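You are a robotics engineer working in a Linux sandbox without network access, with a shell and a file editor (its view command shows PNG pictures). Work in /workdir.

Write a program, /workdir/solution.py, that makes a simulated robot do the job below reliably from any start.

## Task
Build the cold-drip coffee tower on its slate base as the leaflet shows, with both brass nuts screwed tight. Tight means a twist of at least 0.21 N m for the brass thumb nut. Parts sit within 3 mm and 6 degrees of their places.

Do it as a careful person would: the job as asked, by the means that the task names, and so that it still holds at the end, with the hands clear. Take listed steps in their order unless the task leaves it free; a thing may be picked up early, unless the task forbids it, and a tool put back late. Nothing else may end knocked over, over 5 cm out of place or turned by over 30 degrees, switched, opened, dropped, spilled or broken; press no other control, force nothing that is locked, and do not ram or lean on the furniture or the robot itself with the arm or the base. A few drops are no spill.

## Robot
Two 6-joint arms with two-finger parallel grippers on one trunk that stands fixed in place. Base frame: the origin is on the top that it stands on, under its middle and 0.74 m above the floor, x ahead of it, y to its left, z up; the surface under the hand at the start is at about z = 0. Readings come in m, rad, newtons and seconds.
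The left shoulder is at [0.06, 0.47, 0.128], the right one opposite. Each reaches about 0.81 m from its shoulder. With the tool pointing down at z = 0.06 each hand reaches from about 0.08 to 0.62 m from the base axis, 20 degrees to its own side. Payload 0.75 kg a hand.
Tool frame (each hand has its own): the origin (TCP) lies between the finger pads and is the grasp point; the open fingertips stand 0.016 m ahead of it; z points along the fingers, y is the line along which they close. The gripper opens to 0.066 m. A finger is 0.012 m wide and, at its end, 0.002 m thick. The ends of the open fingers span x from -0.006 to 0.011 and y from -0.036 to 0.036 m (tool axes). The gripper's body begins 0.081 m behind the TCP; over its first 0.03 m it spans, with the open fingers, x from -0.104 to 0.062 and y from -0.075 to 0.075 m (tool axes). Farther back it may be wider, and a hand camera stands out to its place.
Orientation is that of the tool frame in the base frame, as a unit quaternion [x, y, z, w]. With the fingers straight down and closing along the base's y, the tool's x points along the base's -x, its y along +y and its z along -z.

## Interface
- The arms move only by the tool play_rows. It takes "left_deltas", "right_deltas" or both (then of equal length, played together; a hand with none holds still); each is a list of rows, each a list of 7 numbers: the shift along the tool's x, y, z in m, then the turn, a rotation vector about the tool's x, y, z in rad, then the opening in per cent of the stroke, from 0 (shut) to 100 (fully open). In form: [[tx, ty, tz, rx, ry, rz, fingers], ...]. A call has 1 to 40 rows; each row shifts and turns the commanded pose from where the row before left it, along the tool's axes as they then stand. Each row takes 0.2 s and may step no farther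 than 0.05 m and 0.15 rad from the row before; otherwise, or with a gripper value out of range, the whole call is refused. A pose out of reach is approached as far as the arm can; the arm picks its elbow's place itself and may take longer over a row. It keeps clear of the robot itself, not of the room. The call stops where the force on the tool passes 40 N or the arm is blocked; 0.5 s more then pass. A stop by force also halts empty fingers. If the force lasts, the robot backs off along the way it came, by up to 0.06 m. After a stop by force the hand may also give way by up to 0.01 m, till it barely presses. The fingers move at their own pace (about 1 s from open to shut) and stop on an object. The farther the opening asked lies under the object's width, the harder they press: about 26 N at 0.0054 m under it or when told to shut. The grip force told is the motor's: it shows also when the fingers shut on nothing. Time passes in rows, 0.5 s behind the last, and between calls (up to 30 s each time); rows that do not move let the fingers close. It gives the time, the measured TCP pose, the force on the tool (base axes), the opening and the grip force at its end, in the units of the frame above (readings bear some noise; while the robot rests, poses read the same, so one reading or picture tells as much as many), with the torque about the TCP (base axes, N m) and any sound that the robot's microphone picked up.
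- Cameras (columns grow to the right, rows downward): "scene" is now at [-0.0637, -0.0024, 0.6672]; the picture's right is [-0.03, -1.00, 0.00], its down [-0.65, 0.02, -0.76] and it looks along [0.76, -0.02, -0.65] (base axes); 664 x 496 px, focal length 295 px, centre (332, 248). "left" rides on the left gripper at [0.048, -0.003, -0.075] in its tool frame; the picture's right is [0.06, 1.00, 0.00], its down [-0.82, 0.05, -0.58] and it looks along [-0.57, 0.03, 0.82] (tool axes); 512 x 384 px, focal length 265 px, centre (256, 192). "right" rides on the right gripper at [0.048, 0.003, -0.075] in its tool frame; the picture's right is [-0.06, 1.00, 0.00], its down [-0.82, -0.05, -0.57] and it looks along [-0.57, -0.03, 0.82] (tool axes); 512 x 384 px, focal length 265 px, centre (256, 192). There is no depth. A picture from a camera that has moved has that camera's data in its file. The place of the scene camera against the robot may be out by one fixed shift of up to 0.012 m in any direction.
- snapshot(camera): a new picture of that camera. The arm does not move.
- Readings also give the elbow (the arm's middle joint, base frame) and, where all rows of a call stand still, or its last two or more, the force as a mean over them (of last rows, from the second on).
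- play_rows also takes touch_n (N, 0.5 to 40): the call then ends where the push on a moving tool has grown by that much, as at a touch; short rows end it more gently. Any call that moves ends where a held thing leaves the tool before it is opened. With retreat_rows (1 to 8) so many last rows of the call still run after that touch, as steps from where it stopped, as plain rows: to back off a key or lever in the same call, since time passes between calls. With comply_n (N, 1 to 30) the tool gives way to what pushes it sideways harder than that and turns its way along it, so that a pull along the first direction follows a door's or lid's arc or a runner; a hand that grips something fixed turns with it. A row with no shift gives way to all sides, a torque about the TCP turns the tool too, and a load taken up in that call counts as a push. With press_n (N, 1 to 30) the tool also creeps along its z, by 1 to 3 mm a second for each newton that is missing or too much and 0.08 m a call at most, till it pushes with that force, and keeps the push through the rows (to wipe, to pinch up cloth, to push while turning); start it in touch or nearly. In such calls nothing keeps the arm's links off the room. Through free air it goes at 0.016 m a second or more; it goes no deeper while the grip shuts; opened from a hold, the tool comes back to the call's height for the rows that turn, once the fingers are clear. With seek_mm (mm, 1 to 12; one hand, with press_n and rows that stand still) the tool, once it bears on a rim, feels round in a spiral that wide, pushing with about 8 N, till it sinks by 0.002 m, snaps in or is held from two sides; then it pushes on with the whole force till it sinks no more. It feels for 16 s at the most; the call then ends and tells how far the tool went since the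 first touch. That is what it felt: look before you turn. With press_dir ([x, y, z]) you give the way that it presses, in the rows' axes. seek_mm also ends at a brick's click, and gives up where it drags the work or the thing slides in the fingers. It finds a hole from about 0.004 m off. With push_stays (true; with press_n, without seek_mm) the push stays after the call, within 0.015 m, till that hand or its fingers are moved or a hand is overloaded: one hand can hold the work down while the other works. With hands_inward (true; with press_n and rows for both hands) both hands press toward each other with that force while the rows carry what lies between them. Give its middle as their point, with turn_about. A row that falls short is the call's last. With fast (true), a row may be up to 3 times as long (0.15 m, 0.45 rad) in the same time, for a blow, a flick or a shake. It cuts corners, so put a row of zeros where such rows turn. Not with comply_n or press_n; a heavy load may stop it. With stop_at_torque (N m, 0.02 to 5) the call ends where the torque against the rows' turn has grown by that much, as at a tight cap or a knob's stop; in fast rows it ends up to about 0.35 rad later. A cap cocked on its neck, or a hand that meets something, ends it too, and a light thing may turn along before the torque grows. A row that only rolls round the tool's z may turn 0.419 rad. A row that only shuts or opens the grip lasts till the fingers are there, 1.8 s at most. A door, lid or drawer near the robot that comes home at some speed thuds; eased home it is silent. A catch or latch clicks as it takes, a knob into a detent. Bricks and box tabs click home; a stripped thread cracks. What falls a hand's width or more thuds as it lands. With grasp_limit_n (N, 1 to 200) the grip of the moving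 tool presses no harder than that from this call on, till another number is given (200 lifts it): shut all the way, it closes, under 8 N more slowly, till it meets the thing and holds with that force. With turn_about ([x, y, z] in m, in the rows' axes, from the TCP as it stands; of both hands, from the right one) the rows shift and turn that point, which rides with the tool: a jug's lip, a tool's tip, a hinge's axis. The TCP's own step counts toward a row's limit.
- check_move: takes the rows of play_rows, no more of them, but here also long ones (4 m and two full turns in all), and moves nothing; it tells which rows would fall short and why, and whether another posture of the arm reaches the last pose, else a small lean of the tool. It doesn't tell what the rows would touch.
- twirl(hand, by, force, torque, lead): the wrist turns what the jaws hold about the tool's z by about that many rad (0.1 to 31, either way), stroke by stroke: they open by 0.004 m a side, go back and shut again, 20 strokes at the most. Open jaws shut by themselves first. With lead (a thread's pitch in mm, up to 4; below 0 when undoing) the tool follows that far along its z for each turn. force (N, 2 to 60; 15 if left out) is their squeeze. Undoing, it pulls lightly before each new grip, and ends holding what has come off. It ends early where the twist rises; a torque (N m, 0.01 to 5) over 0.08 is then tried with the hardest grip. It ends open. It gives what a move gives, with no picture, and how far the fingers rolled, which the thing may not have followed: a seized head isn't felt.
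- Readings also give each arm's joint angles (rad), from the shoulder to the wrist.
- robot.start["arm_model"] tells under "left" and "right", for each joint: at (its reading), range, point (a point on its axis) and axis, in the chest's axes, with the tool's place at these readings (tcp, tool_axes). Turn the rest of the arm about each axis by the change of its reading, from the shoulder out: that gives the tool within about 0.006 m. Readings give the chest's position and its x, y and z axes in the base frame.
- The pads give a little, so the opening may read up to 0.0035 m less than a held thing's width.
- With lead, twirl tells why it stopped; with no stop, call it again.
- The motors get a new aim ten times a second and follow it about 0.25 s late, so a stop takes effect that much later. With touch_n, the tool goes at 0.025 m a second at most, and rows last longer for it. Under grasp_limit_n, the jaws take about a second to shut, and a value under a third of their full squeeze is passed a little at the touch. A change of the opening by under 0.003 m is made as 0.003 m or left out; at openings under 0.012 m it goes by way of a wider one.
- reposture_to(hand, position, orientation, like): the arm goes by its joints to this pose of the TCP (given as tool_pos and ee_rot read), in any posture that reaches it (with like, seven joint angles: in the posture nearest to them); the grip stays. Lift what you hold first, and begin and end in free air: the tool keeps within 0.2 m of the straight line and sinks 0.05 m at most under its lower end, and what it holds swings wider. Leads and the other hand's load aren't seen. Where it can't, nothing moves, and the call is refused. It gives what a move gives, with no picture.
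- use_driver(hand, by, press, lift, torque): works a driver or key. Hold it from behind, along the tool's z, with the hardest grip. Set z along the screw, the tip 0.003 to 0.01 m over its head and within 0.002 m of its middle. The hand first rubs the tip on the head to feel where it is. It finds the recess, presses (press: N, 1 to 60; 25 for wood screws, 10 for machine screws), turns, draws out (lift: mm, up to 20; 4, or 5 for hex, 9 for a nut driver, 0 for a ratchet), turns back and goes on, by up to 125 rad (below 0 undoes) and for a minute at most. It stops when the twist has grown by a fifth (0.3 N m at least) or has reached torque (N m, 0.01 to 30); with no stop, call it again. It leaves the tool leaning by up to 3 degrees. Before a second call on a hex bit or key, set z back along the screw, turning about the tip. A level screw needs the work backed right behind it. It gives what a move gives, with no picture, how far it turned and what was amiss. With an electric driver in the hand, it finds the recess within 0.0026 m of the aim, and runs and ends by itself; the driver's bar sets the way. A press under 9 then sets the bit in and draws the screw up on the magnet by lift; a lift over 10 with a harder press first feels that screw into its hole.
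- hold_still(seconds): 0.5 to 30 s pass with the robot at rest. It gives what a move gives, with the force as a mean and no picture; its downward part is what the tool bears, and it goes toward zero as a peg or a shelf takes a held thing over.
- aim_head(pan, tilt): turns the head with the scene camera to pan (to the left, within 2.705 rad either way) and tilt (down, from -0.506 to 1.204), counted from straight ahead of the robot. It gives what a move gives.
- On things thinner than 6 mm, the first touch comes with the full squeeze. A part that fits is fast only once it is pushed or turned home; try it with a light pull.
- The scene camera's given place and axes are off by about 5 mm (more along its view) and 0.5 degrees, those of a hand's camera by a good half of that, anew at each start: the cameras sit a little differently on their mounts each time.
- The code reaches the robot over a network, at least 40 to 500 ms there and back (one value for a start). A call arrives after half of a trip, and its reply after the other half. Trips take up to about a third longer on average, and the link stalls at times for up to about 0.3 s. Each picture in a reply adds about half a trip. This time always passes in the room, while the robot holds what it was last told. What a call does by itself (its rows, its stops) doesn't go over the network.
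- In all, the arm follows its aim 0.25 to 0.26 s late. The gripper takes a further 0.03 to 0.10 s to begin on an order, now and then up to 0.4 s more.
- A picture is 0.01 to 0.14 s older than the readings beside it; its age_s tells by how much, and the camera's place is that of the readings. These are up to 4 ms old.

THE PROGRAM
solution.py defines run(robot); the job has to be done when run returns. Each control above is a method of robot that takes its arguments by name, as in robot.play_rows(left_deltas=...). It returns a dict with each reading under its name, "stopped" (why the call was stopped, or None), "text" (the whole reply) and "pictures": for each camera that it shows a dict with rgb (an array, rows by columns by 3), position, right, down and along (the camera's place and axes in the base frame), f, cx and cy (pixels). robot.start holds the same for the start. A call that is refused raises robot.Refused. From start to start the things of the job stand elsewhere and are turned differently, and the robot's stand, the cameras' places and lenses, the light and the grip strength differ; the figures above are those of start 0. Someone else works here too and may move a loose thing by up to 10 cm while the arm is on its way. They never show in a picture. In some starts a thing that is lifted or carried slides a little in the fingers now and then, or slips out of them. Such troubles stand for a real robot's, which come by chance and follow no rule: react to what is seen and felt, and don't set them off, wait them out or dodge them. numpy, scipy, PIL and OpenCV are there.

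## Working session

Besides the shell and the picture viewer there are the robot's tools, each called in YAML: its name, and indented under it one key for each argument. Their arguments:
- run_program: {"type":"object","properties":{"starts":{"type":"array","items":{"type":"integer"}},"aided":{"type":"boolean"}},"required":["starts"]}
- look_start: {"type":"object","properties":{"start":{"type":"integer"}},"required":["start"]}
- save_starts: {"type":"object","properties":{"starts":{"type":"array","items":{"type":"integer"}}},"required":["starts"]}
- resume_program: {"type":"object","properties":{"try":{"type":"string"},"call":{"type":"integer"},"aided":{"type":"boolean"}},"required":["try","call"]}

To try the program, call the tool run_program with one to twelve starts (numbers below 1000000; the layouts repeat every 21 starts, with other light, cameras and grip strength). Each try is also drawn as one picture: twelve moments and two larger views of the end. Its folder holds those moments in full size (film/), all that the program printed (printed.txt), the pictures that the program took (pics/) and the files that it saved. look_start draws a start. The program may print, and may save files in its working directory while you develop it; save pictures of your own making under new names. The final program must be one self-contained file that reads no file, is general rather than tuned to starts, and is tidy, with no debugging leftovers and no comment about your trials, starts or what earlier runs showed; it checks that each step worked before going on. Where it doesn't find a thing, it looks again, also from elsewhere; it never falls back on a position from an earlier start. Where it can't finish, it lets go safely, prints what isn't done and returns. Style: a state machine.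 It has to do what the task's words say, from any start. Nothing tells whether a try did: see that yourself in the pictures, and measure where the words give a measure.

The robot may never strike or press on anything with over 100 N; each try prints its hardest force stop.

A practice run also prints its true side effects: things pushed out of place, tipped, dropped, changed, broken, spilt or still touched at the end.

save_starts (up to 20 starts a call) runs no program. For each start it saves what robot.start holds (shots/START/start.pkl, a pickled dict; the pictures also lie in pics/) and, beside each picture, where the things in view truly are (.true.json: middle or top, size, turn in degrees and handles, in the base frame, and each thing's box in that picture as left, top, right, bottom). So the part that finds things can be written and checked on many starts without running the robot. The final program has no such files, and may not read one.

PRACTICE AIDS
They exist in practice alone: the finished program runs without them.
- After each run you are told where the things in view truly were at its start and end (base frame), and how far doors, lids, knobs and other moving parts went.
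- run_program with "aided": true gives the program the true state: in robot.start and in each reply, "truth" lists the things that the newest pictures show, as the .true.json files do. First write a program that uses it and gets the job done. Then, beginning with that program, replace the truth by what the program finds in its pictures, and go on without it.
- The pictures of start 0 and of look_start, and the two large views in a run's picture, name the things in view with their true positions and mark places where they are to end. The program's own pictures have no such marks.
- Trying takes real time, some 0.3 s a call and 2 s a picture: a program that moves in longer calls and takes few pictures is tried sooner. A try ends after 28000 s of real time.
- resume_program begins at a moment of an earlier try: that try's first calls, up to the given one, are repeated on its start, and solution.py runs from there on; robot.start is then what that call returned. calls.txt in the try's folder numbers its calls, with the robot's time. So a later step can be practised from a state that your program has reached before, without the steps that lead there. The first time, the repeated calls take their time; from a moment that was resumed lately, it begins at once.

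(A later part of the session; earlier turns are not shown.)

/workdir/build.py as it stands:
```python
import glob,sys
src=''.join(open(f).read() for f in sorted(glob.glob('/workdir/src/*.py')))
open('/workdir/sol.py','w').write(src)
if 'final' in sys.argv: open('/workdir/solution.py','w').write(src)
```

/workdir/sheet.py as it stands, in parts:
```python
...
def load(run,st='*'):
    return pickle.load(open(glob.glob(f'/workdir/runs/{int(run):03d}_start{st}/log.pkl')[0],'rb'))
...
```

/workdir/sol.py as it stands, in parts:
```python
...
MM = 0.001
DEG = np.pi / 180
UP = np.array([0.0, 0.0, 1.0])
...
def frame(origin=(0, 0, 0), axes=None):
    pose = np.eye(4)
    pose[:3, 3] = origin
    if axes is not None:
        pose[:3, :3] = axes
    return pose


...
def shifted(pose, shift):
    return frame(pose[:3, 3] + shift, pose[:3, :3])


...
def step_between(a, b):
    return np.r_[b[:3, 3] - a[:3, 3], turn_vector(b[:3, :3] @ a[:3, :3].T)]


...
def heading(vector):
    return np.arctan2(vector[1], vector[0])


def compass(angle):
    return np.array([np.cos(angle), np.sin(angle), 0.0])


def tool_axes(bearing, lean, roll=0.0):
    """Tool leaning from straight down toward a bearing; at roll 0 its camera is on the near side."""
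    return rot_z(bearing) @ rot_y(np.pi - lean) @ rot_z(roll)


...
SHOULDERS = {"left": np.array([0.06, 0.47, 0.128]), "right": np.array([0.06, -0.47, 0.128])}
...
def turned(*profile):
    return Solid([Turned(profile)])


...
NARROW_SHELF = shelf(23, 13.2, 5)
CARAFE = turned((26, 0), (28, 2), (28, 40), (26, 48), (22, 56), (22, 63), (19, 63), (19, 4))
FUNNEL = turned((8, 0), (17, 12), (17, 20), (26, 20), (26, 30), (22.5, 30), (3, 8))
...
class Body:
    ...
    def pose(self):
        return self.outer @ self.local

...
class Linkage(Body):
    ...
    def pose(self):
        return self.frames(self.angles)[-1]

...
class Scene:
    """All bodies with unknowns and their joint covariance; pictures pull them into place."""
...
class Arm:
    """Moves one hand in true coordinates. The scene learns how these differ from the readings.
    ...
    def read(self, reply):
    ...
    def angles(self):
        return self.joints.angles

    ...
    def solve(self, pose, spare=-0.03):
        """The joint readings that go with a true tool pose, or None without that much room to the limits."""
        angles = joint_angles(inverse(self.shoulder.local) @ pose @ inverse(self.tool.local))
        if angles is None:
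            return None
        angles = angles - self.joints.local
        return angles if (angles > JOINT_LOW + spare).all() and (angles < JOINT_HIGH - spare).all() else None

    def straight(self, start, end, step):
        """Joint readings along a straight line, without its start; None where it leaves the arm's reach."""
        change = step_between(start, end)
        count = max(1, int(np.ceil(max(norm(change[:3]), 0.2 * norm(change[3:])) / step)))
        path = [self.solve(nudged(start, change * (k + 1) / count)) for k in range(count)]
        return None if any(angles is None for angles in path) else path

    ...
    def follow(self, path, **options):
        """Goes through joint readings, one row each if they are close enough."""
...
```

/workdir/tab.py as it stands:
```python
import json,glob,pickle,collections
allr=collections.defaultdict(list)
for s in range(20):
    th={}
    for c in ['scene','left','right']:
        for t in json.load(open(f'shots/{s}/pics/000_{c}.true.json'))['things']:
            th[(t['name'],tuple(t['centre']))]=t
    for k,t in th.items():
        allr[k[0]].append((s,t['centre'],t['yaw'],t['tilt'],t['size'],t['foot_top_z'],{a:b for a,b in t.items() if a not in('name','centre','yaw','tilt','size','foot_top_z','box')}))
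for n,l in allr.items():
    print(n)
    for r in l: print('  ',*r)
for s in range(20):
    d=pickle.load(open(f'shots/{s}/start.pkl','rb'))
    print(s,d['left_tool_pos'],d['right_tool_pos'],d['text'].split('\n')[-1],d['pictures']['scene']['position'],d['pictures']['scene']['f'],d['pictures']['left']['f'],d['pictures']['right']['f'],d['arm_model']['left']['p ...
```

```bash
cd /workdir && cat replay.py vt.py dev.py solution.py; python3 tab.py | head -60
```

```text
# offline: calibrate on run-010 logs with truth-initialised things
from bundle import *
SOL={'base':BASE,'fboard':FRAME_BOARD,'gboard':GLASS_BOARD,'post':POST,'wide':WIDE_SHELF,'narrow':NARROW_SHELF,
 'carafe':CARAFE,'funnel':FUNNEL,'beaker':BEAKER,'sieve':SIEVE,'spreader':SPREADER,'nut':NUT,'dripper':DRIPPER,'globe':GLOBE,'stopper':STOPPER}
def kind_of(n):
    for k in ('stopper','carafe','funnel','beaker','sieve','spreader','nut','dripper','globe'):
        if k in n: return k
class Fake:
    def __init__(s,st): s.start=st
    def snapshot(s,camera): return {**s.e['r'],'pictures':{camera:s.e['pic']}}
def calib(s,L=None,st=None,T=None,verbose=False):
    if L is None: st,T=pickle.load(open(f'runs/010_start{s}/start.pkl','rb')); L=load(10,s)
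    rb=Fake(st); sc=Scene(); arms={h:Arm(rb,h,sc) for h in SHOULDERS}; B=[]; O=[]
    for t in rigid(T): b=sc.add(Body(None,t.pose,SOL[t.kind]),spread((.5,.5,0),(0,0,.4))); b.kind=t.kind; B.append(b)
    for t in T:
        k=kind_of(t['name'])
        if k: b=Body(None,frame(t['centre']-SOL[k].centre),SOL[k]); b.kind=k; b.t=t; O.append(b)
        if 'leaflet' in t['name']: b=Body(None,frame(np.array(t['centre'])*[1,1,0],rot_z(t['yaw']*DEG)),LEAFLET); b.kind='leaflet'; O.append(b)
    out=[]; n={'left':0,'right':0}
    for e in L:
        if e['cam']=='scene': continue
        rb.e=e; a=arms[e['cam']]; a.read(e['r']); v=a.view(); F=list(a.fingers.values()); k=n[a.side]; n[a.side]+=1
        if k==0: tf=sc.fit([v],F,slide=20,rolls=(0,),reaches=(10,6,4,2))
        p0=a.camera.pose
        tr=sc.fit([v],B+F*(k>0),O+F*(k==0),slide=(45,12,8,0)[min(k,3)],rolls=range(-12,13,2) if k==0 else (0,),reaches=(12,7,4,2) if k<3 else (7,4,2))
        d=step_between(p0,a.camera.pose); ln=sum(t.length for t in tr.values())
        if verbose: print('%s%s %.2f d%.1f/%.1f|'%(a.side[0],'' if k else ' F%.2f'%min(t.support for t in tf.values()),sum(t.length*t.support for t in tr.values())/ln,norm(d[:3])*1e3,norm(d[3:])/DEG),end='')
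        v.e=e; v.arm=a; v.angles=a.angles; v.tr=list(tr.values()); v.screens=[(f.solid,inverse(a.camera.pose)@f.pose) for f in F]; out.append(v)
    for v in out: v.camera=Body(None,v.arm.joints.frames(v.angles)[-1]@v.arm.camera.local)
    if verbose: print('\n   ',*[(a.joints.local/DEG).round(1) for a in arms.values()])
    return sc,arms,B,O,out
if __name__=='__main__':
    for s in (1,2,3,4,5,7,8,9,11,12,17,18):
        t=time.time(); sc,arms,B,O,V=calib(s,verbose=True)
    print(time.time()-t)
    sheet([draw(v,v.tr+list(sc.traces([v],O,B).values())) for v in V[:9]])
# offline vision tools
from sol import *
import pickle,json,glob
from sheet import sheet,load
import kin
np.set_printoptions(precision=2,suppress=True,linewidth=200)
def campose(c): 
    A=np.array([c['right'],c['down'],c['along']]).T; u,_,v=np.linalg.svd(A); return frame(c['position'],u@v)
def fingers(mount,w):
    return [(FINGERS[s],inverse(mount)@frame((0,s*w/2,0))) for s in (1,-1)]
def draw(view,traces,scale=1,gamma=0.7,cols=None):
    m=cv2.resize((255*(view.rgb/255.)**gamma).astype(np.uint8),None,fx=scale,fy=scale,interpolation=cv2.INTER_CUBIC)
    for k,t in enumerate(traces):
        for p,b in zip(t.pixels,t.border):
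            x,y=np.round((p+.5)*scale-.5).astype(int)
            if 0<=x<m.shape[1] and 0<=y<m.shape[0]: m[y:y+1+(scale>2),x:x+1+(scale>2)]=(0,255,0) if b else (255,0,255)
    return m
MX,MT=pickle.load(open('/workdir/mounts.pkl','rb'))
def mount(s,h): return nudged(MT[h],MX[(s,h)])
def ortho(view,cam,P,z,xr,yr,s=4):
    xs=np.arange(xr[0],xr[1],1/s); ys=np.arange(yr[1],yr[0],-1/s); X,Y=np.meshgrid(xs,ys)
    Q=np.stack([X,Y,X*0+z],-1)*MM; u=view.project(carry(inverse(cam)@P,Q.reshape(-1,3))).reshape(*X.shape,2).astype(np.float32)
    m=cv2.remap((255*(view.rgb/255.)**.7).astype(np.uint8),u,None,cv2.INTER_CUBIC)
    for x in range(int(np.ceil(xr[0]/10))*10,xr[1],10):
        m[::6,int((x-xr[0])*s)]=(0,255,255)
        if x%20==0: cv2.putText(m,str(x),(int((x-xr[0])*s)+1,12),0,.4,(0,0,255),1)
    for y in range(int(np.floor(yr[0]/10))*10+10,yr[1]+1,10):
        m[int((yr[1]-y)*s),::6]=(0,255,255)
        if y%20==0: cv2.putText(m,str(y),(0,int((yr[1]-y)*s)-1),0,.4,(0,0,255),1)
    return m
def register(e,s,W,n=12):
    h=e['cam']; v=View(e['pic']); tool=campose(e['pic'])@inverse(MT[h]); M=mount(s,h); scr=fingers(M,e['r'][h+'_gripper_width'])
    S=[Sighting(v,so,(lambda x,P=P:inverse(nudged(tool,x)@M)@P),scr) for so,P in W]; best=None
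    for k in range(n):
        x0=np.r_[0,0,0,np.random.default_rng(k).normal(size=3)*2*DEG*(k>0)]
        x,C,tr=fit(S,[.008]*3+[.06]*3,x0,reaches=(24,14,8,4,2)); sc=sum(a*b for a,b in (t.support() for t in tr))
        if best is None or sc>best[0]: best=sc,x,C,tr
    return v,nudged(tool,best[1])@M,best
from kin import *
import pickle,time,json
np.set_printoptions(precision=4,suppress=True,linewidth=200)
rad=np.radians
CAM={'left':(np.array([0.048,-0.003,-0.075]),np.array([[0.06,1,0],[-0.82,0.05,-0.58],[-0.57,0.03,0.82]]).T),
     'right':(np.array([0.048,0.003,-0.075]),np.array([[-0.06,1,0],[-0.82,-0.05,-0.57],[-0.57,-0.03,0.82]]).T)}
class Dev:
    def __init__(s,robot):
        s.rb=robot; s.r=robot.start; s.cmd={h:pose(s.r,h) for h in SH}; s.g={h:100 for h in SH}; s.log=[]; s.n=0
        s.truth={}; s.note(s.r)
    def note(s,r):
        s.r=r
        if 'truth' in r and r['truth']:
            s.things=r['truth']
    def T(s,name,k=0):
        t=s.things
        if isinstance(t,dict): t=t['things']
        return [x for x in t if name in x['name']][k]
    def play(s,h,rr,**k):
        for i in range(0,len(rr),40):
            r=s.rb.play_rows(**{h+'_deltas':rr[i:i+40]},**k); s.note(r)
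            ex=[l for l in r['text'].split('\n') if not l.startswith(('left_','right_','time','chest','head','left joints','right joints','truth'))]
            if ex: print('  !',ex)
        return r
    def line(s,h,p,R=None,pad=0,step=0.04,**k):
        p0,R0=s.cmd[h]; R=R0 if R is None else R; p=np.array(p,float)
        r=s.play(h,rows(p0,R0,p,R,s.g[h],step=step)+[[0]*6+[s.g[h]]]*pad,**k); s.cmd[h]=(p,R); return r
    def joint(s,h,p,R,pad=1):
        p0,R0=s.cmd[h]; qn=q6(s.r,h)
        near=lambda L:min(L,key=lambda q:abs(q-qn).sum())
        a=ik(h,p0,R0); a=near(a) if a else qn; b=near(ik(h,np.array(p),R))
        n=int(np.ceil(max(abs(b-a).max()/0.1,1))); rr=[]
        for i in range(1,n+1):
            p1,R1=fk(h,a+(b-a)*i/n); rr+=rows(p0,R0,p1,R1,s.g[h]); p0,R0=p1,R1
        r=s.play(h,rr+[[0]*6+[s.g[h]]]*pad); s.cmd[h]=(p0,R0); return r
    def grip(s,h,g,**k):
        s.g[h]=g; return s.play(h,[[0]*6+[g]]*2,**k)
    def snap(s,c,tag=''):
        r=s.rb.snapshot(camera=c); 
        if 'truth' in r: s.note({**s.r,'truth':r['truth']})
        s.log.append(dict(cam=c,tag=tag,pic=r['pictures'][c],r={k:v for k,v in s.r.items() if k not in('pictures','text','arm_model')},keys=list(r.keys())))
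        return r['pictures'][c]
    def view(s,h,T,dist,R,uv=(256,150)):
        c,Rc=CAM[h]; d=Rc@np.array([(uv[0]-256)/264.7,(uv[1]-192)/264.7,1]); d/=np.linalg.norm(d)
        return np.array(T)-R@(c+d*dist),R
    def save(s): pickle.dump(s.log,open('log.pkl','wb'))
import sys; sys.path.insert(0,'/workdir')
from dev import *
def pts():
    B=[((-25,-72,-100),(25,72,-71)),((-24,-24,-215),(24,24,-100)),((-104,-23,-132),(-56,23,-92)),((38,-13,-92),(62,13,-72)),((-25,38,-71),(25,57,-35)),((-25,-57,-71),(25,-38,-35)),((-10,33,-35),(12,45,16)),((-10,-45,-35),(12,-33,16))]
    return np.vstack([np.stack(np.meshgrid(*[np.linspace(a,b,int((b-a)/14)+2) for a,b in zip(lo,hi)]),-1).reshape(-1,3) for lo,hi in B])/1000
HP=pts()
ROUND=('carafe','funnel','beaker','sieve','spreader','dripper','globe','stopper','nut')
def run(robot):
    d=Dev(robot); TH={}
    def snap(c,tag):
        d.snap(c,tag)
        for t in d.things:
            k=[k for k in TH if k[0]==t['name'] and np.linalg.norm(np.array(k[1])-t['centre'])<0.01]
            if not k: TH[(t['name'],tuple(t['centre']))]=t
        d.log[-1]['truth']=d.things
    def polar(h,az,r,z,lean,roll):
        d.joint(h,SH[h]*[1,1,0]+[r*np.cos(rad(az)),r*np.sin(rad(az)),z],toolR(rad(az),rad(lean),rad(roll)))
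    def clear(p,R):
        P=HP@R.T+p; c=P[:,2].min()-0.008
        for t in TH.values():
            if any(n in t['name'] for n in ROUND):
                c=min(c,np.maximum(np.hypot(*(P[:,:2]-t['centre'][:2]).T)-max(t['size'])/2,P[:,2]-t['foot_top_z'][1]).min())
            elif 'yaw' in t:
                Q=np.abs((P-t['centre'])@Rz(rad(t['yaw'])))-np.array(t['size'])/2
                c=min(c,Q.max(1).min())
        return c
    def ok(h,p,R):
        s=ik(h,p,R); return s and abs(s[0][3])<1.7 and s[0][2]>0.45 and 0.25<s[0][4]<2.1 and clear(p,R)>0.02
    try:
        for h in SH:
            p,R=d.cmd[h]; d.line(h,[p[0],p[1],0.3],R)
        polar('left',45,.3,.32,0,0); polar('right',-45,.3,.32,0,0)
        d.note(robot.aim_head(pan=0.12,tilt=0.85)); snap('scene','scene')
        for v in ((18,.30,.32,-5,0),(42,.38,.31,0,0),(35,.48,.29,40,-170)): polar('right',*v); snap('right','survey')
        polar('right',-20,.4,.32,30,-170)
        for v in ((-15,.34,.32,35,170),(-25,.5,.29,40,170),(-50,.52,.29,50,170),(-42,.34,.32,-5,0),(-12,.30,.32,-5,0)): polar('left',*v); snap('left','survey')
        h='left'; b=[t for t in TH.values() if 'glassware' in t['name']]
        for t in list(TH.values()):
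            n=[n for n in ROUND if n in t['name']]
            if not n or not (t['foot_top_z'][0]<0.004 or t['tilt']>3): continue
            T=np.array(t['centre']); az=azim(h,T)
            for tag,opts in (('high',[(a,l,0.16,110) for l in (15,0,30,45) for a in (0,30,-30)]),
                             ('low',[(a,l,0.14,v) for l,v in ((50,140),(45,130),(35,120)) for a in (0,25,-25,50,-50,75,-75)])):
                for a,l,dist,v in opts:
                    p,R=d.view(h,T,dist,toolR(az+rad(a),rad(l)),(256,v)); top=np.r_[p[:2],0.19]
                    if ok(h,p,R) and ok(h,top,R):
                        d.joint(h,top,R,pad=0); d.line(h,p,R,pad=1); snap(h,n[0]+' '+tag); d.line(h,top,R); break
    finally:
        d.save(); pickle.dump((robot.start,list(TH.values())),open('start.pkl','wb'))
slate tower base
   0 [0.469, -0.029, 0.013] 146.0 0 [0.19, 0.12, 0.027] [0.0, 0.027] {}
   1 [0.509, -0.001, 0.013] -63.0 0 [0.19, 0.12, 0.027] [0.0, 0.027] {}
   2 [0.443, -0.109, 0.013] 95.0 0 [0.19, 0.12, 0.027] [0.0, 0.027] {}
   3 [0.587, 0.032, 0.013] -21.0 0 [0.19, 0.12, 0.027] [0.0, 0.027] {}
   4 [0.55, -0.033, 0.013] -114.0 0 [0.19, 0.12, 0.027] [0.0, 0.027] {}
   5 [0.5, 0.047, 0.013] -164.0 0 [0.19, 0.12, 0.027] [0.0, 0.027] {}
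   6 [0.503, 0.037, 0.013] 106.0 0 [0.19, 0.12, 0.027] [0.0, 0.027] {}
   7 [0.503, -0.029, 0.013] -16.0 0 [0.19, 0.12, 0.027] [0.0, 0.027] {}
   8 [0.56, -0.015, 0.013] 25.0 0 [0.19, 0.12, 0.027] [0.0, 0.027] {}
   9 [0.493, -0.021, 0.013] -162.0 0 [0.19, 0.12, 0.027] [0.0, 0.027] {}
   10 [0.496, 0.002, 0.013] 76.0 0 [0.19, 0.12, 0.027] [0.0, 0.027] {}
   11 [0.556, 0.135, 0.013] 163.0 0 [0.19, 0.12, 0.027] [0.0, 0.027] {}
   12 [0.501, 0.051, 0.013] -66.0 0 [0.19, 0.12, 0.027] [0.0, 0.027] {}
   13 [0.575, 0.001, 0.013] 173.0 0 [0.19, 0.12, 0.027] [0.0, 0.027] {}
   14 [0.5, 0.067, 0.013] 99.0 0 [0.19, 0.12, 0.027] [0.0, 0.027] {}
   15 [0.456, 0.063, 0.013] -175.0 0 [0.19, 0.12, 0.027] [0.0, 0.027] {}
   16 [0.534, -0.029, 0.013] -150.0 0 [0.19, 0.12, 0.027] [0.0, 0.027] {}
   17 [0.565, 0.029, 0.013] -23.0 0 [0.19, 0.12, 0.027] [0.0, 0.027] {}
   18 [0.555, -0.052, 0.013] -20.0 0 [0.19, 0.12, 0.027] [0.0, 0.027] {}
   19 [0.485, -0.042, 0.013] 161.0 0 [0.19, 0.12, 0.027] [0.0, 0.027] {}
cherry post
   0 [0.479, -0.411, 0.026] 93.0 90 [0.02, 0.02, 0.222] [0.016, 0.036] {}
   0 [0.477, -0.361, 0.026] 93.0 90 [0.02, 0.02, 0.222] [0.016, 0.036] {}
   1 [0.541, -0.436, 0.026] 104.0 90 [0.02, 0.02, 0.222] [0.016, 0.036] {}
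   1 [0.529, -0.387, 0.026] 104.0 90 [0.02, 0.02, 0.222] [0.016, 0.036] {}
   2 [0.402, -0.525, 0.026] 88.0 90 [0.02, 0.02, 0.222] [0.016, 0.036] {}
   2 [0.403, -0.475, 0.026] 88.0 90 [0.02, 0.02, 0.222] [0.016, 0.036] {}
   3 [0.611, -0.379, 0.026] 115.0 90 [0.02, 0.02, 0.222] [0.016, 0.036] {}
   3 [0.59, -0.334, 0.026] 115.0 90 [0.02, 0.02, 0.222] [0.016, 0.036] {}
   4 [0.464, -0.417, 0.026] 86.0 90 [0.02, 0.02, 0.222] [0.016, 0.036] {}
   4 [0.468, -0.367, 0.026] 86.0 90 [0.02, 0.02, 0.222] [0.016, 0.036] {}
   5 [0.442, -0.348, 0.026] 79.0 90 [0.02, 0.02, 0.222] [0.016, 0.036] {}
   5 [0.451, -0.298, 0.026] 79.0 90 [0.02, 0.02, 0.222] [0.016, 0.036] {}
   6 [0.535, -0.37, 0.026] 82.0 90 [0.02, 0.02, 0.222] [0.016, 0.036] {}
   6 [0.542, -0.32, 0.026] 82.0 90 [0.02, 0.02, 0.222] [0.016, 0.036] {}
   7 [0.505, -0.408, 0.026] 93.0 90 [0.02, 0.02, 0.222] [0.016, 0.036] {}
   7 [0.502, -0.358, 0.026] 93.0 90 [0.02, 0.02, 0.222] [0.016, 0.036] {}
   8 [0.495, -0.386, 0.026] 102.0 90 [0.02, 0.02, 0.222] [0.016, 0.036] {}
   8 [0.485, -0.337, 0.026] 102.0 90 [0.02, 0.02, 0.222] [0.016, 0.036] {}
   9 [0.502, -0.411, 0.026] 86.0 90 [0.02, 0.02, 0.222] [0.016, 0.036] {}
   9 [0.505, -0.361, 0.026] 86.0 90 [0.02, 0.02, 0.222] [0.016, 0.036] {}
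   10 [0.563, -0.433, 0.026] 103.0 90 [0.02, 0.02, 0.222] [0.016, 0.036] {}
   10 [0.552, -0.385, 0.026] 103.0 90 [0.02, 0.02, 0.222] [0.016, 0.036] {}
   11 [0.558, -0.316, 0.026] 107.0 90 [0.02, 0.02, 0.222] [0.016, 0.036] {}
   11 [0.543, -0.269, 0.026] 107.0 90 [0.02, 0.02, 0.222] [0.016, 0.036] {}
   12 [0.45, -0.327, 0.026] 89.0 90 [0.02, 0.02, 0.222] [0.016, 0.036] {}
   12 [0.452, -0.277, 0.026] 89.0 90 [0.02, 0.02, 0.222] [0.016, 0.036] {}
   13 [0.551, -0.359, 0.026] 98.0 90 [0.02, 0.02, 0.222] [0.016, 0.036] {}
   13 [0.543, -0.31, 0.026] 98.0 90 [0.02, 0.02, 0.222] [0.016, 0.036] {}
   14 [0.5, -0.378, 0.026] 98.0 90 [0.02, 0.02, 0.222] [0.016, 0.036] {}
   14 [0.493, -0.328, 0.026] 98.0 90 [0.02, 0.02, 0.222] [0.016, 0.036] {}
   15 [0.604, -0.335, 0.026] 105.0 90 [0.02, 0.02, 0.222] [0.016, 0.036] {}
   15 [0.591, -0.287, 0.026] 105.0 90 [0.02, 0.02, 0.222] [0.016, 0.036] {}
   16 [0.543, -0.393, 0.026] 90.0 90 [0.02, 0.02, 0.222] [0.016, 0.036] {}
   16 [0.543, -0.343, 0.026] 90.0 90 [0.02, 0.02, 0.222] [0.016, 0.036] {}
   17 [0.521, -0.408, 0.026] 89.0 90 [0.02, 0.02, 0.222] [0.016, 0.036] {}
   17 [0.521, -0.358, 0.026] 89.0 90 [0.02, 0.02, 0.222] [0.016, 0.036] {}
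   18 [0.541, -0.429, 0.026] 98.0 90 [0.02, 0.02, 0.222] [0.016, 0.036] {}
   18 [0.534, -0.38, 0.026] 98.0 90 [0.02, 0.02, 0.222] [0.016, 0.036] {}Traceback (most recent call last):
  File "/workdir/tab.py", line 11, in <module>
    print(n)
    ~~~~~^^^
BrokenPipeError: [Errno 32] Broken pipe
```

View /workdir/start0/pics/000_scene.png

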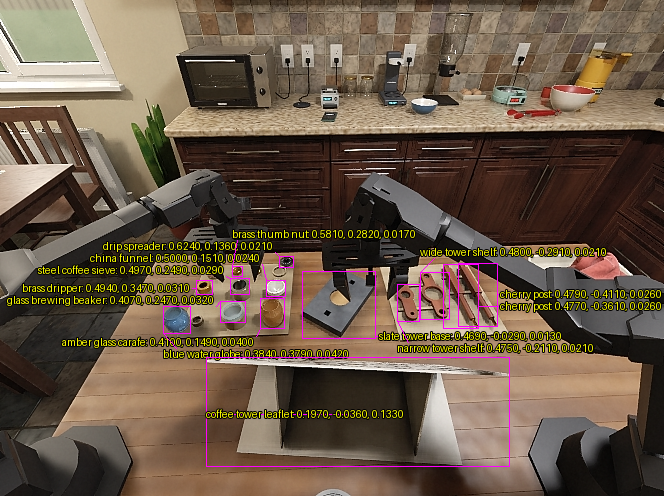

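```bash
cd /workdir && cat sheet.py bundle.py | head -120; ls runs v | head -80; python3 -c "
from sheet import *
L=load(5,0); print([(i,e['cam'],e['tag']) for i,e in enumerate(L)])"
```

```text
import sys,pickle,glob,numpy as np,cv2
def load(run,st='*'):
    return pickle.load(open(glob.glob(f'/workdir/runs/{int(run):03d}_start{st}/log.pkl')[0],'rb'))
def sheet(ims,out='v/a.png',cols=3,scale=1,tags=None):
    H=max(i.shape[0] for i in ims);W=max(i.shape[1] for i in ims);H=int(H*scale);W=int(W*scale)
    o=np.zeros((H*((len(ims)+cols-1)//cols),W*min(cols,len(ims)),3),np.uint8)
    for k,m in enumerate(ims):
        m=cv2.resize(m,(int(m.shape[1]*scale),int(m.shape[0]*scale)),interpolation=cv2.INTER_CUBIC if scale>=1 else cv2.INTER_AREA)
        if tags: cv2.putText(m,str(tags[k]),(3,14),0,0.5,(255,255,0),1)
        o[k//cols*H:k//cols*H+m.shape[0],k%cols*W:k%cols*W+m.shape[1]]=m
    cv2.imwrite('/workdir/'+out,o[...,::-1])
if __name__=='__main__':
    L=load(sys.argv[1]); idx=eval(sys.argv[2]); cols=int(sys.argv[3]) if len(sys.argv)>3 else 3; sc=float(sys.argv[4]) if len(sys.argv)>4 else 1
    idx=[i for i in idx if i<len(L)]
    up=lambda e:np.ascontiguousarray(e['pic']['rgb'][::-1,::-1] if e['pic']['down'][2]>0 else e['pic']['rgb'])
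    sheet([up(L[i]) for i in idx],sys.argv[5] if len(sys.argv)>5 else 'v/a.png',cols,sc,[f"{i} {L[i]['tag']}" for i in idx])
from vt import *
import shapes,os,time
class Obj:
    def __init__(s,kind,pose,sd): s.kind,s.pose,s.pose0,s.sd=kind,pose,pose,np.array(sd,float)
def trace_idx(view,solid,pose,screens):
    E=solid.edges; solid.edges=np.c_[E,np.arange(len(E))]
    t=Trace.__new__(Trace); t.view=view; eye=inverse(pose)[:3,3]; edges,border=solid.outline(eye); solid.edges=E
    points=carry(pose,edges[:,:3]); keep=np.flatnonzero(view.contains(points)); keep=keep[~solid.hides(edges[keep,:3],eye)]
    for sc,pl in screens:
        b=inverse(pl); keep=keep[~sc.hides(carry(b,points[keep]),b[:3,3],sc.halo)]
    t.edges,t.border,t.idx=edges[keep,:-1],border[keep],edges[keep,-1].astype(int); t.place(pose); return t
def twist(cam,origin):
    R=cam[:3,:3].T; o=R@(origin-cam[:3,3]); J=np.zeros((6,6)); J[:3,:3]=R; J[3:,3:]=R; J[:3,3:]=np.cross(o,R.T).T; return J
def solve(pics,PAR,free,reaches,psd=1.5,verbose=True):
    "pics: Obj with .view,.things,.screens"
    objs=list(pics)+list({id(t):t for p in pics for t in p.things}.values()); N=0
    for o in objs: o.sl=slice(N,N+6); N+=6
    psl={}
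    for k in free: psl[k]=slice(N,N+len(PAR[k])); N+=len(PAR[k])
    kinds={t.kind for p in pics for t in p.things}; P0={k:np.array(PAR[k],float) for k in PAR}
    for reach in reaches:
        S={k:shapes.MAKE[k](*PAR[k]) for k in kinds}; D={}
        for k in free:
            PAR[k]=np.array(PAR[k],float)+1e-3*np.random.rand(len(PAR[k])); S[k]=shapes.MAKE[k](*PAR[k]); d=[]
            for e in np.eye(len(PAR[k])):
                E=shapes.MAKE[k](*(PAR[k]+e*1e-7)).edges
                d.append((E[:,:3]-S[k].edges[:,:3])/1e-7 if len(E)==len(S[k].edges) else 0*S[k].edges[:,:3])
            D[k]=np.stack(d,-1)
        obs=[]
        for p in pics:
            B=inverse(p.pose); p.traces=[]
            for t in p.things:
                tr=trace_idx(p.view,S[t.kind],B@t.pose,p.screens+[(S[u.kind],B@u.pose) for u in p.things if u is not t]); p.traces.append(tr)
                if len(tr.idx)==0: continue
                g=tr.gearing(); G=[-g@twist(p.pose,p.pose[:3,3]),g@twist(p.pose,t.pose[:3,3])]; ix=[p.sl,t.sl]
                if t.kind in free: G.append(np.einsum('ni,nip->np',g[:,:3]@(B@t.pose)[:3,:3],D[t.kind][tr.idx])); ix.append(psl[t.kind])
                obs.append((np.hstack(G),np.r_[tuple(ix)],*tr.peaks(reach+2),tr.lengths))
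        pr=np.zeros(N); x0=np.zeros(N)
        for o in objs: pr[o.sl]=o.sd**-2.; x0[o.sl]=step_between(o.pose0,o.pose)
        for k in free: pr[psl[k]]=psd**-2.; x0[psl[k]]=PAR[k]-P0[k]
        ch=np.zeros(N)
        for blur in np.geomspace(max(reach/2,.8),max(reach/5,.6),6):
            H=np.diag(pr); b=-pr*x0; ss=sw=0
            for G,ix,off,w,l in obs:
                be=w*np.exp(-.5*((off-(G@ch[ix])[:,None])/blur)**2); tot=be.sum(1); tg=(be*off).sum(1)/(tot+1e-9); ww=tot/(tot+.2)*l/8/blur**2
                W=G.T*ww; H[np.ix_(ix,ix)]+=W@G; b[ix]+=W@tg; ss+=ww@(tg-G@ch[ix])**2; sw+=ww.sum()
            ch=np.linalg.solve(H,b)
        for o in objs: o.pose=nudged(o.pose,ch[o.sl])
        for k in free: PAR[k]=PAR[k]+ch[psl[k]]
        if verbose: print('reach',reach,'rms %.2f'%np.sqrt(ss/sw),flush=True)
    C=np.linalg.inv(H)
    for o in objs: o.C=C[o.sl,o.sl]
    for k in free: print(k,np.round(PAR[k],1).tolist(),'\n   sd',np.sqrt(np.diag(C))[psl[k]].round(1))
    for p in pics:
        for t,tr in zip(p.things,p.traces): tr.place(inverse(p.pose)@t.pose)
FLAT=[.0003,.0003,.0001,.001,.001,.006]
def rigid(T):
    out=[]
    for t in T:
        n=t['name']; c=np.array(t['centre'])
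        if 'yaw' not in t: continue
        R=rot_z(t['yaw']*DEG)
        if 'slate' in n: out.append(Obj('base',frame(c*[1,1,0],R),FLAT))
        if 'frame board' in n: out.append(Obj('fboard',frame(c*[1,1,0],R),FLAT))
        if 'glassware' in n: out.append(Obj('gboard',frame(c*[1,1,0],R),FLAT))
        if 'shelf' in n: out.append(Obj(n.split()[0],frame(c-[0,0,.005],R),FLAT))
        if 'post' in n: R=R@rot_x(-np.pi/2); out.append(Obj('post',frame(c-R[:,2]*.093,R),[.001,.0003,.0001,.001,.001,.006]))
    return out
def shot_truth(s):
    T={}
    for c in ('scene','left','right'):
        for t in json.load(open(f'/workdir/shots/{s}/pics/000_{c}.true.json'))['things']: T[t['name'],tuple(t['centre'])]=t
    return list(T.values())
def mkpic(e,s,things,cam=None,sd=[.01]*3+[.08]*3):
    h=e['cam']; v=View(e['pic'])
    if h=='scene': c=campose(e['pic']); scr=[]
    else: M=mount(s,h); c=campose(e['pic'])@inverse(MT[h])@M; scr=fingers(M,e['r'][h+'_gripper_width'])
    p=Obj('cam',c,sd); p.view,p.things,p.screens,p.e,p.s=v,things,scr,e,s
    if cam is not None: p.pose=cam
    return p
def coarse(p,S,rolls=(-4,-2,0,2,4)):
    best=None
    for roll in rolls:
        c=p.pose0@frame(axes=rot_z(roll*DEG)); trs=[Trace(p.view,S[t.kind],inverse(c)@t.pose,p.screens) for t in p.things]
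        a=trs[0]
        for k in ('edges','pixels','normals','lengths'): setattr(a,k,np.concatenate([getattr(t,k) for t in trs]))
        sh=best_shift(a,30)/p.view.focal*.85; c=c@frame(axes=turn([sh[1],-sh[0],0]))
        Sg=[Sighting(p.view,S[t.kind],(lambda x,P=t.pose:inverse(nudged(p.pose0,x))@P),p.screens) for t in p.things]
        x,C,tr=fit(Sg,[.008]*3+[.06]*3,step_between(p.pose0,c),reaches=(14,8,4,2)); sc=sum(a*b for a,b in (t.support() for t in tr))
        if best is None or sc>best[0]: best=sc,x,sum(t.support()[1] for t in tr)
    p.pose=nudged(p.pose0,best[1]); p.q=best[0]/max(best[2],1); p.len=best[2]
runs:
002_start1
003_start0
004_start0
005_start0
006_start0
007_start0
007_start7
008_start0
008_start19
009_start1
009_start2
009_start3
009_start4
010_start1
010_start11
010_start12
010_start17
010_start18
010_start2
010_start3
010_start4
010_start5
010_start7
010_start8
010_start9

v:
a.png
b.png
c.png
[(0, 'right', 'post'), (1, 'right', 'post'), (2, 'right', 'wide'), (3, 'right', 'wide'), (4, 'right', 'narrow'), (5, 'right', 'postend'), (6, 'right', 'postend'), (7, 'right', 'side'), (8, 'right', 'side'), (9, 'right', 'base'), (10, 'right', 'base'), (11, 'right', 'leaflet'), (12, 'right', 'leaflet'), (13, 'right', 'leaflet'), (14, 'right', 'leaflet'), (15, 'left', 'carafe'), (16, 'left', 'funnel'), (17, 'left', 'nut'), (18, 'left', 'sieve'), (19, 'left', 'beaker'), (20, 'left', 'water globe'), (21, 'left', 'dripper'), (22, 'left', 'stopper'), (23, 'left', 'leaflet'), (24, 'left', 'leaflet'), (25, 'left', 'leaflet'), (26, 'left', 'leaflet')]
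```

```bash
cd /workdir && python3 sheet.py 5 "[11,12,13,14,23,24]" 3 1.2 v/a.png; python3 sheet.py 5 "[15,16,17,18,19,20,21,22,5,6,7,9]" 4 0.9 v/b.png
```

```text
(no output)
```

View /workdir/v/a.png

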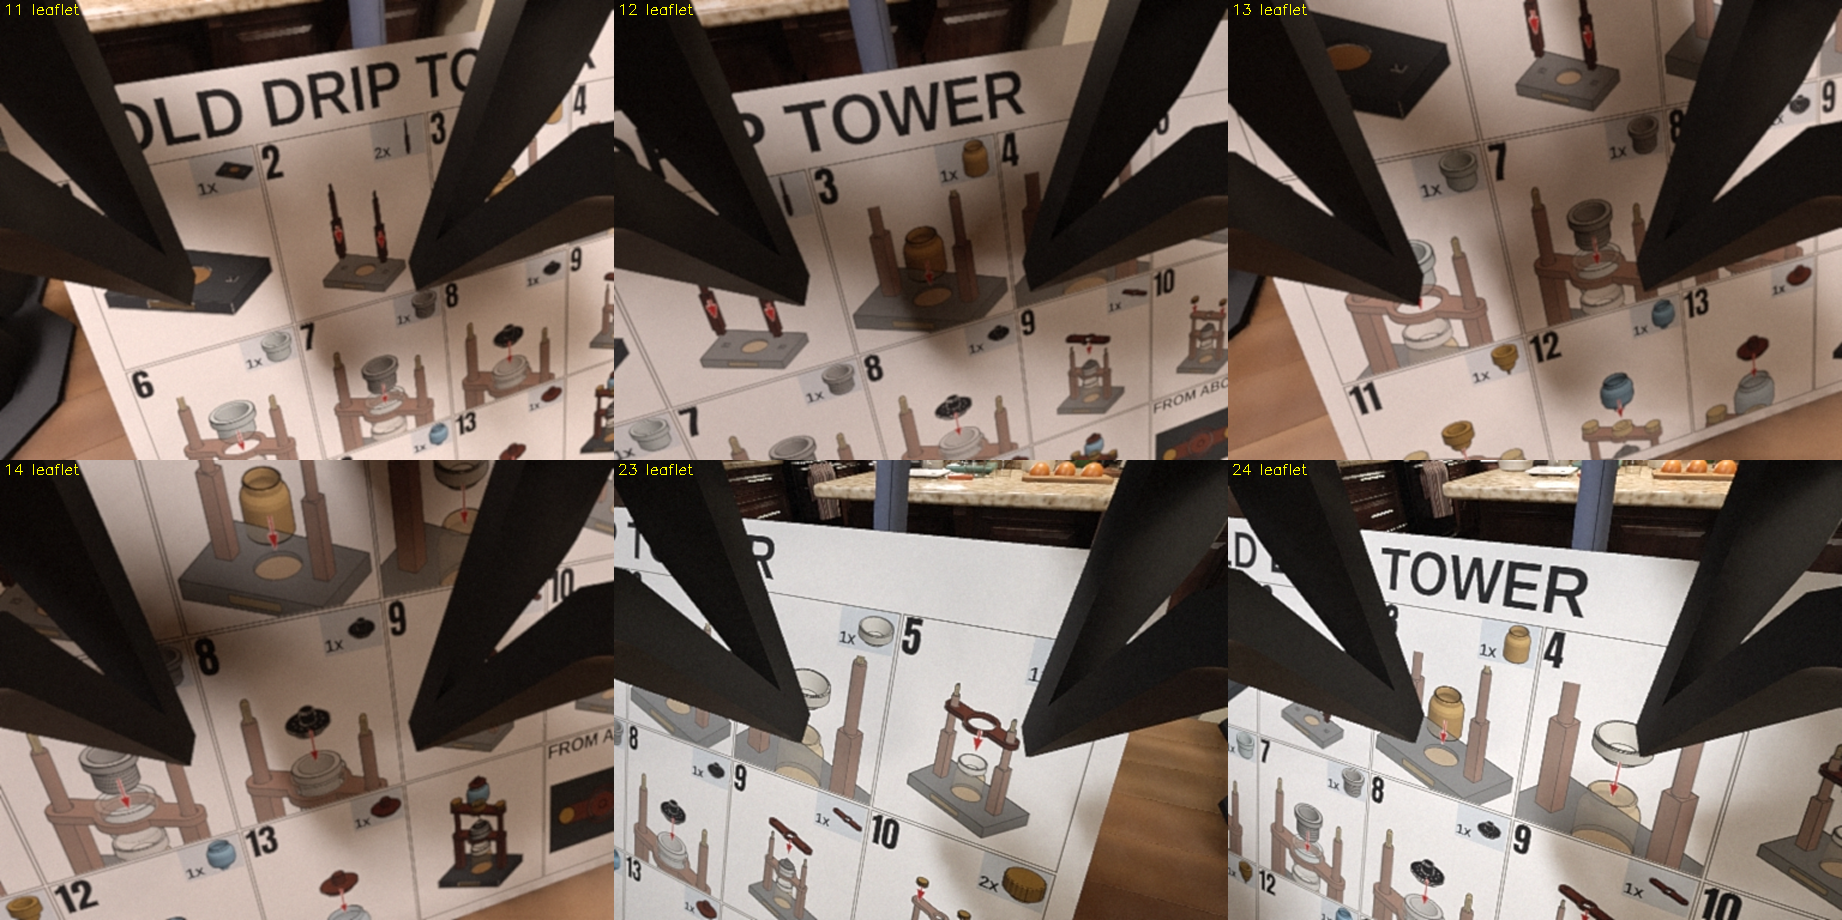

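View /workdir/v/b.png

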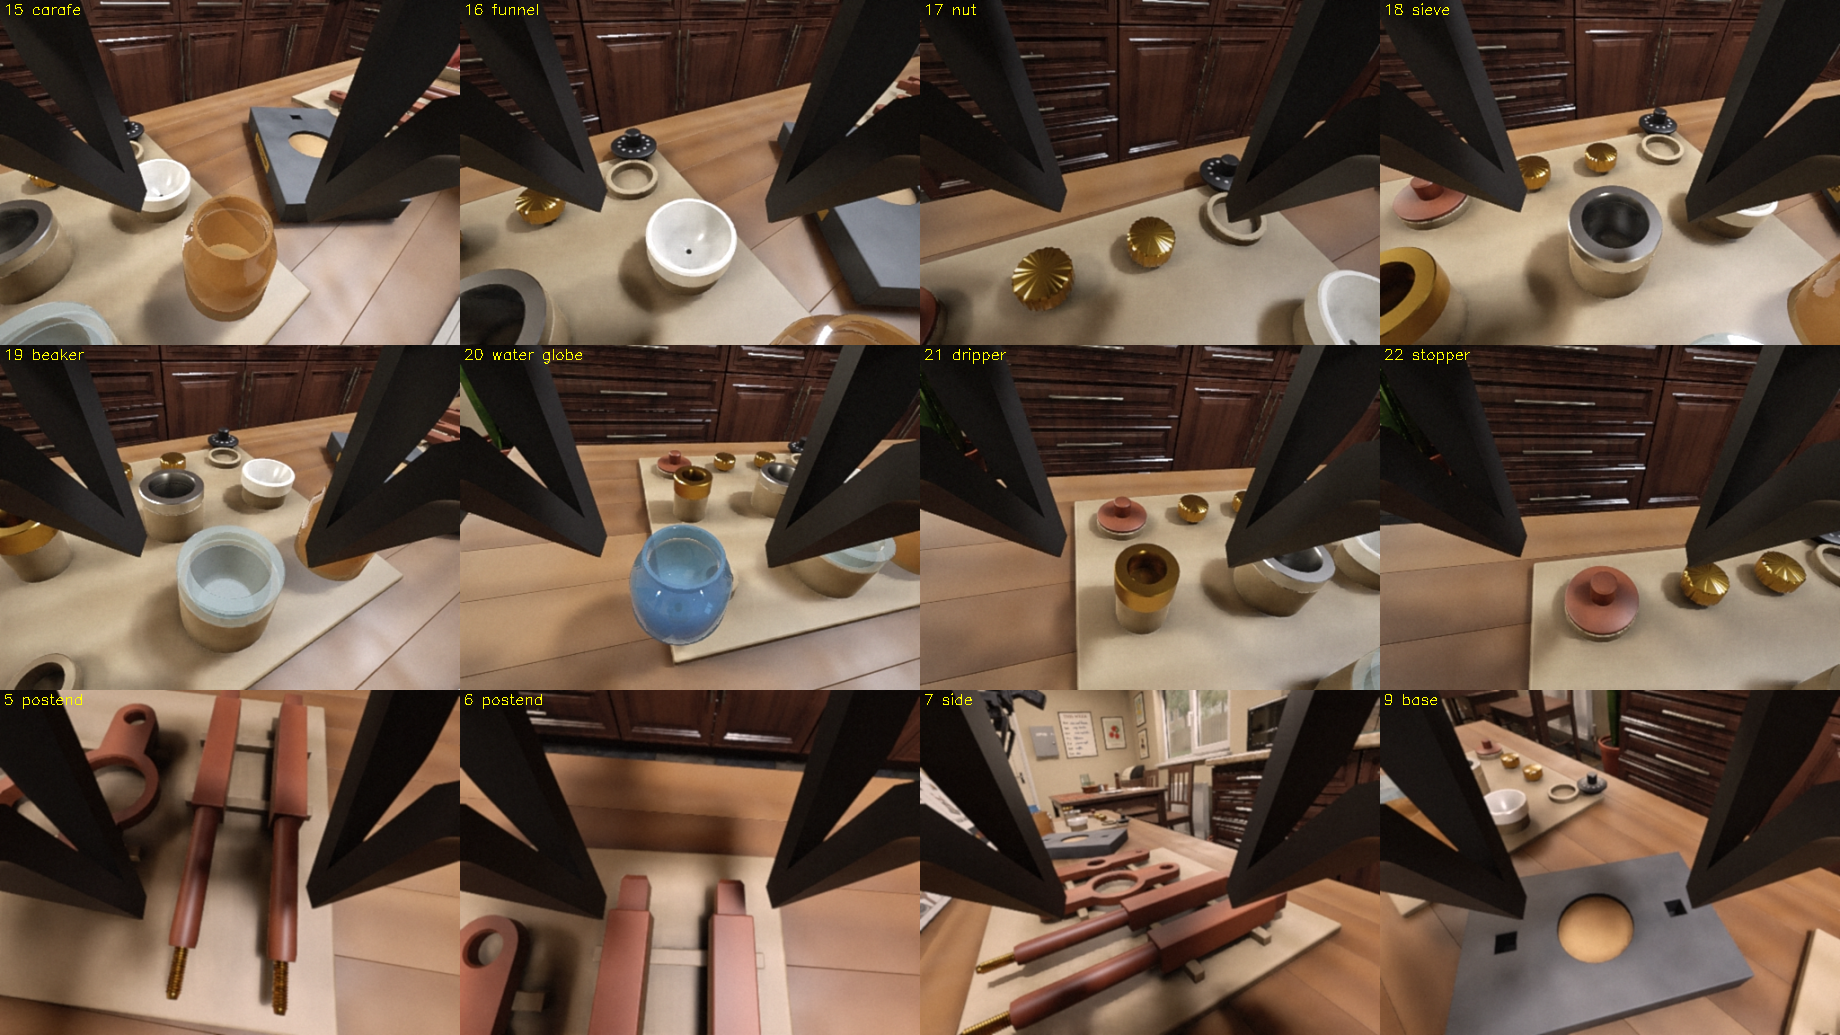

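```bash
cd /workdir && python3 - <<'E'
import re
s=open('src/25_things.py').read()
i=s.index('CARAFE = ')
s=s[:i]+'''CARAFE = turned((25.9, 0), (27.9, 2), (27.9, 41), (26.2, 48.5), (21.8, 56.4), (21.8, 62.7), (19.3, 62.7), (19.3, 4))
FUNNEL = turned((8, 0), (17, 12), (17, 17.3), (26.1, 17.3), (26.1, 29.6), (22, 29.6), (3, 8))
BEAKER = turned((20, 0), (23.5, 5.5), (23.5, 33), (28.8, 33), (28.8, 45.5), (21.7, 45.5), (21.7, 4))
SIEVE = turned((16.8, 0), (20.2, 5.1), (20.2, 30.7), (24.8, 30.7), (24.8, 39.7), (17.8, 39.7), (17.8, 4))
SPREADER = turned((14.4, 0), (16.5, 2.7), (16.5, 7.5), (21.9, 7.5), (21.9, 10), (7.4, 11.3), (7.4, 24))
NUT = turned((4.5, 13), (4.5, 0), (7.6, 0), (7.6, 6), (13.9, 6), (13.9, 16.9), (1, 18.7))
DRIPPER = turned((1.8, 0), (3.3, 10.5), (9.3, 12.6), (12.1, 18), (12.1, 28.3), (17.7, 28.3), (17.7, 43.9),
                 (10.8, 43.9), (10.8, 30))
GLOBE = turned((7.3, 0), (9, 2.1), (9, 11.8), (20.3, 14.9), (27, 25.2), (27.7, 34.2), (27.7, 43.1), (26.4, 51.8),
               (21.3, 61), (21.3, 68), (18.5, 68), (18.5, 20))
STOPPER = turned((15, 0), (17.5, 3), (17.5, 7), (21.9, 7), (21.9, 10), (7.4, 11.7), (7.4, 24.3))


'''
open('src/25_things.py','w').write(s)
E
python3 build.py
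cat > solution.py <<'E'
import sys; sys.path.insert(0,'/workdir')
from sol import *
import pickle
np.set_printoptions(precision=1,suppress=True,linewidth=200)
def run(robot):
    sc=Scene(); arms={h:Arm(robot,h,sc) for h in SHOULDERS}; rec=[]
    def joint(a,q):
        n=int(np.ceil(np.abs(q-a.angles).max()/0.08)); a.follow(list(np.linspace(a.angles,q,n+1)[1:]))
    for h,s in (('left',1),('right',-1)):
        a=arms[h]; joint(a,a.solve(frame(SHOULDERS[h]*[1,1,0]+compass(heading(a.pose[:3,3]-SHOULDERS[h]))*.42+[0,0,.33],tool_axes(heading(a.pose[:3,3]-SHOULDERS[h]),20*DEG))))
        joint(a,a.solve(frame(SHOULDERS[h]*[1,1,0]+compass(s*10*DEG)*.4+[0,0,.33],tool_axes(s*10*DEG,20*DEG))))
    rng=np.random.default_rng(0)
    def go(a,P,tag,step=0.004,pad=0):
        q=a.solve(P); q0=a.angles.copy(); l0=a.lead.copy()
        path=a.straight(a.pose,P,step); a.follow(path+[path[-1]]*pad)
        rec.append(dict(h=a.side,tag=tag,q=q,q0=q0,q1=a.angles.copy(),l0=l0,l1=a.lead.copy(),err=step_between(P,a.pose),f=a.reply[a.side+'_force'],t=a.reply['time_s']))
    for h,s in (('left',1),('right',-1)):
        a=arms[h]
        for lean,off,z in ((50,25,.13),(30,0,.2),(70,25,.15)):
            P=frame(SHOULDERS[h]*[1,1,0]+compass(-s*10*DEG)*.58+[0,0,z],tool_axes(-s*(10+off)*DEG,lean*DEG))
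            joint(a,a.solve(shifted(P,UP*.06)))
            for d in (25,12,6,3,0): go(a,shifted(P,UP*d*MM),'down%d'%d,0.006)
            for k in range(3):
                Q=shifted(P,rng.normal(size=3)*1.2*MM)
                for j in range(3): go(a,Q,'fix%d'%j)
    pickle.dump(rec,open('rec.pkl','wb'))
E
```

```text
(no output)
```

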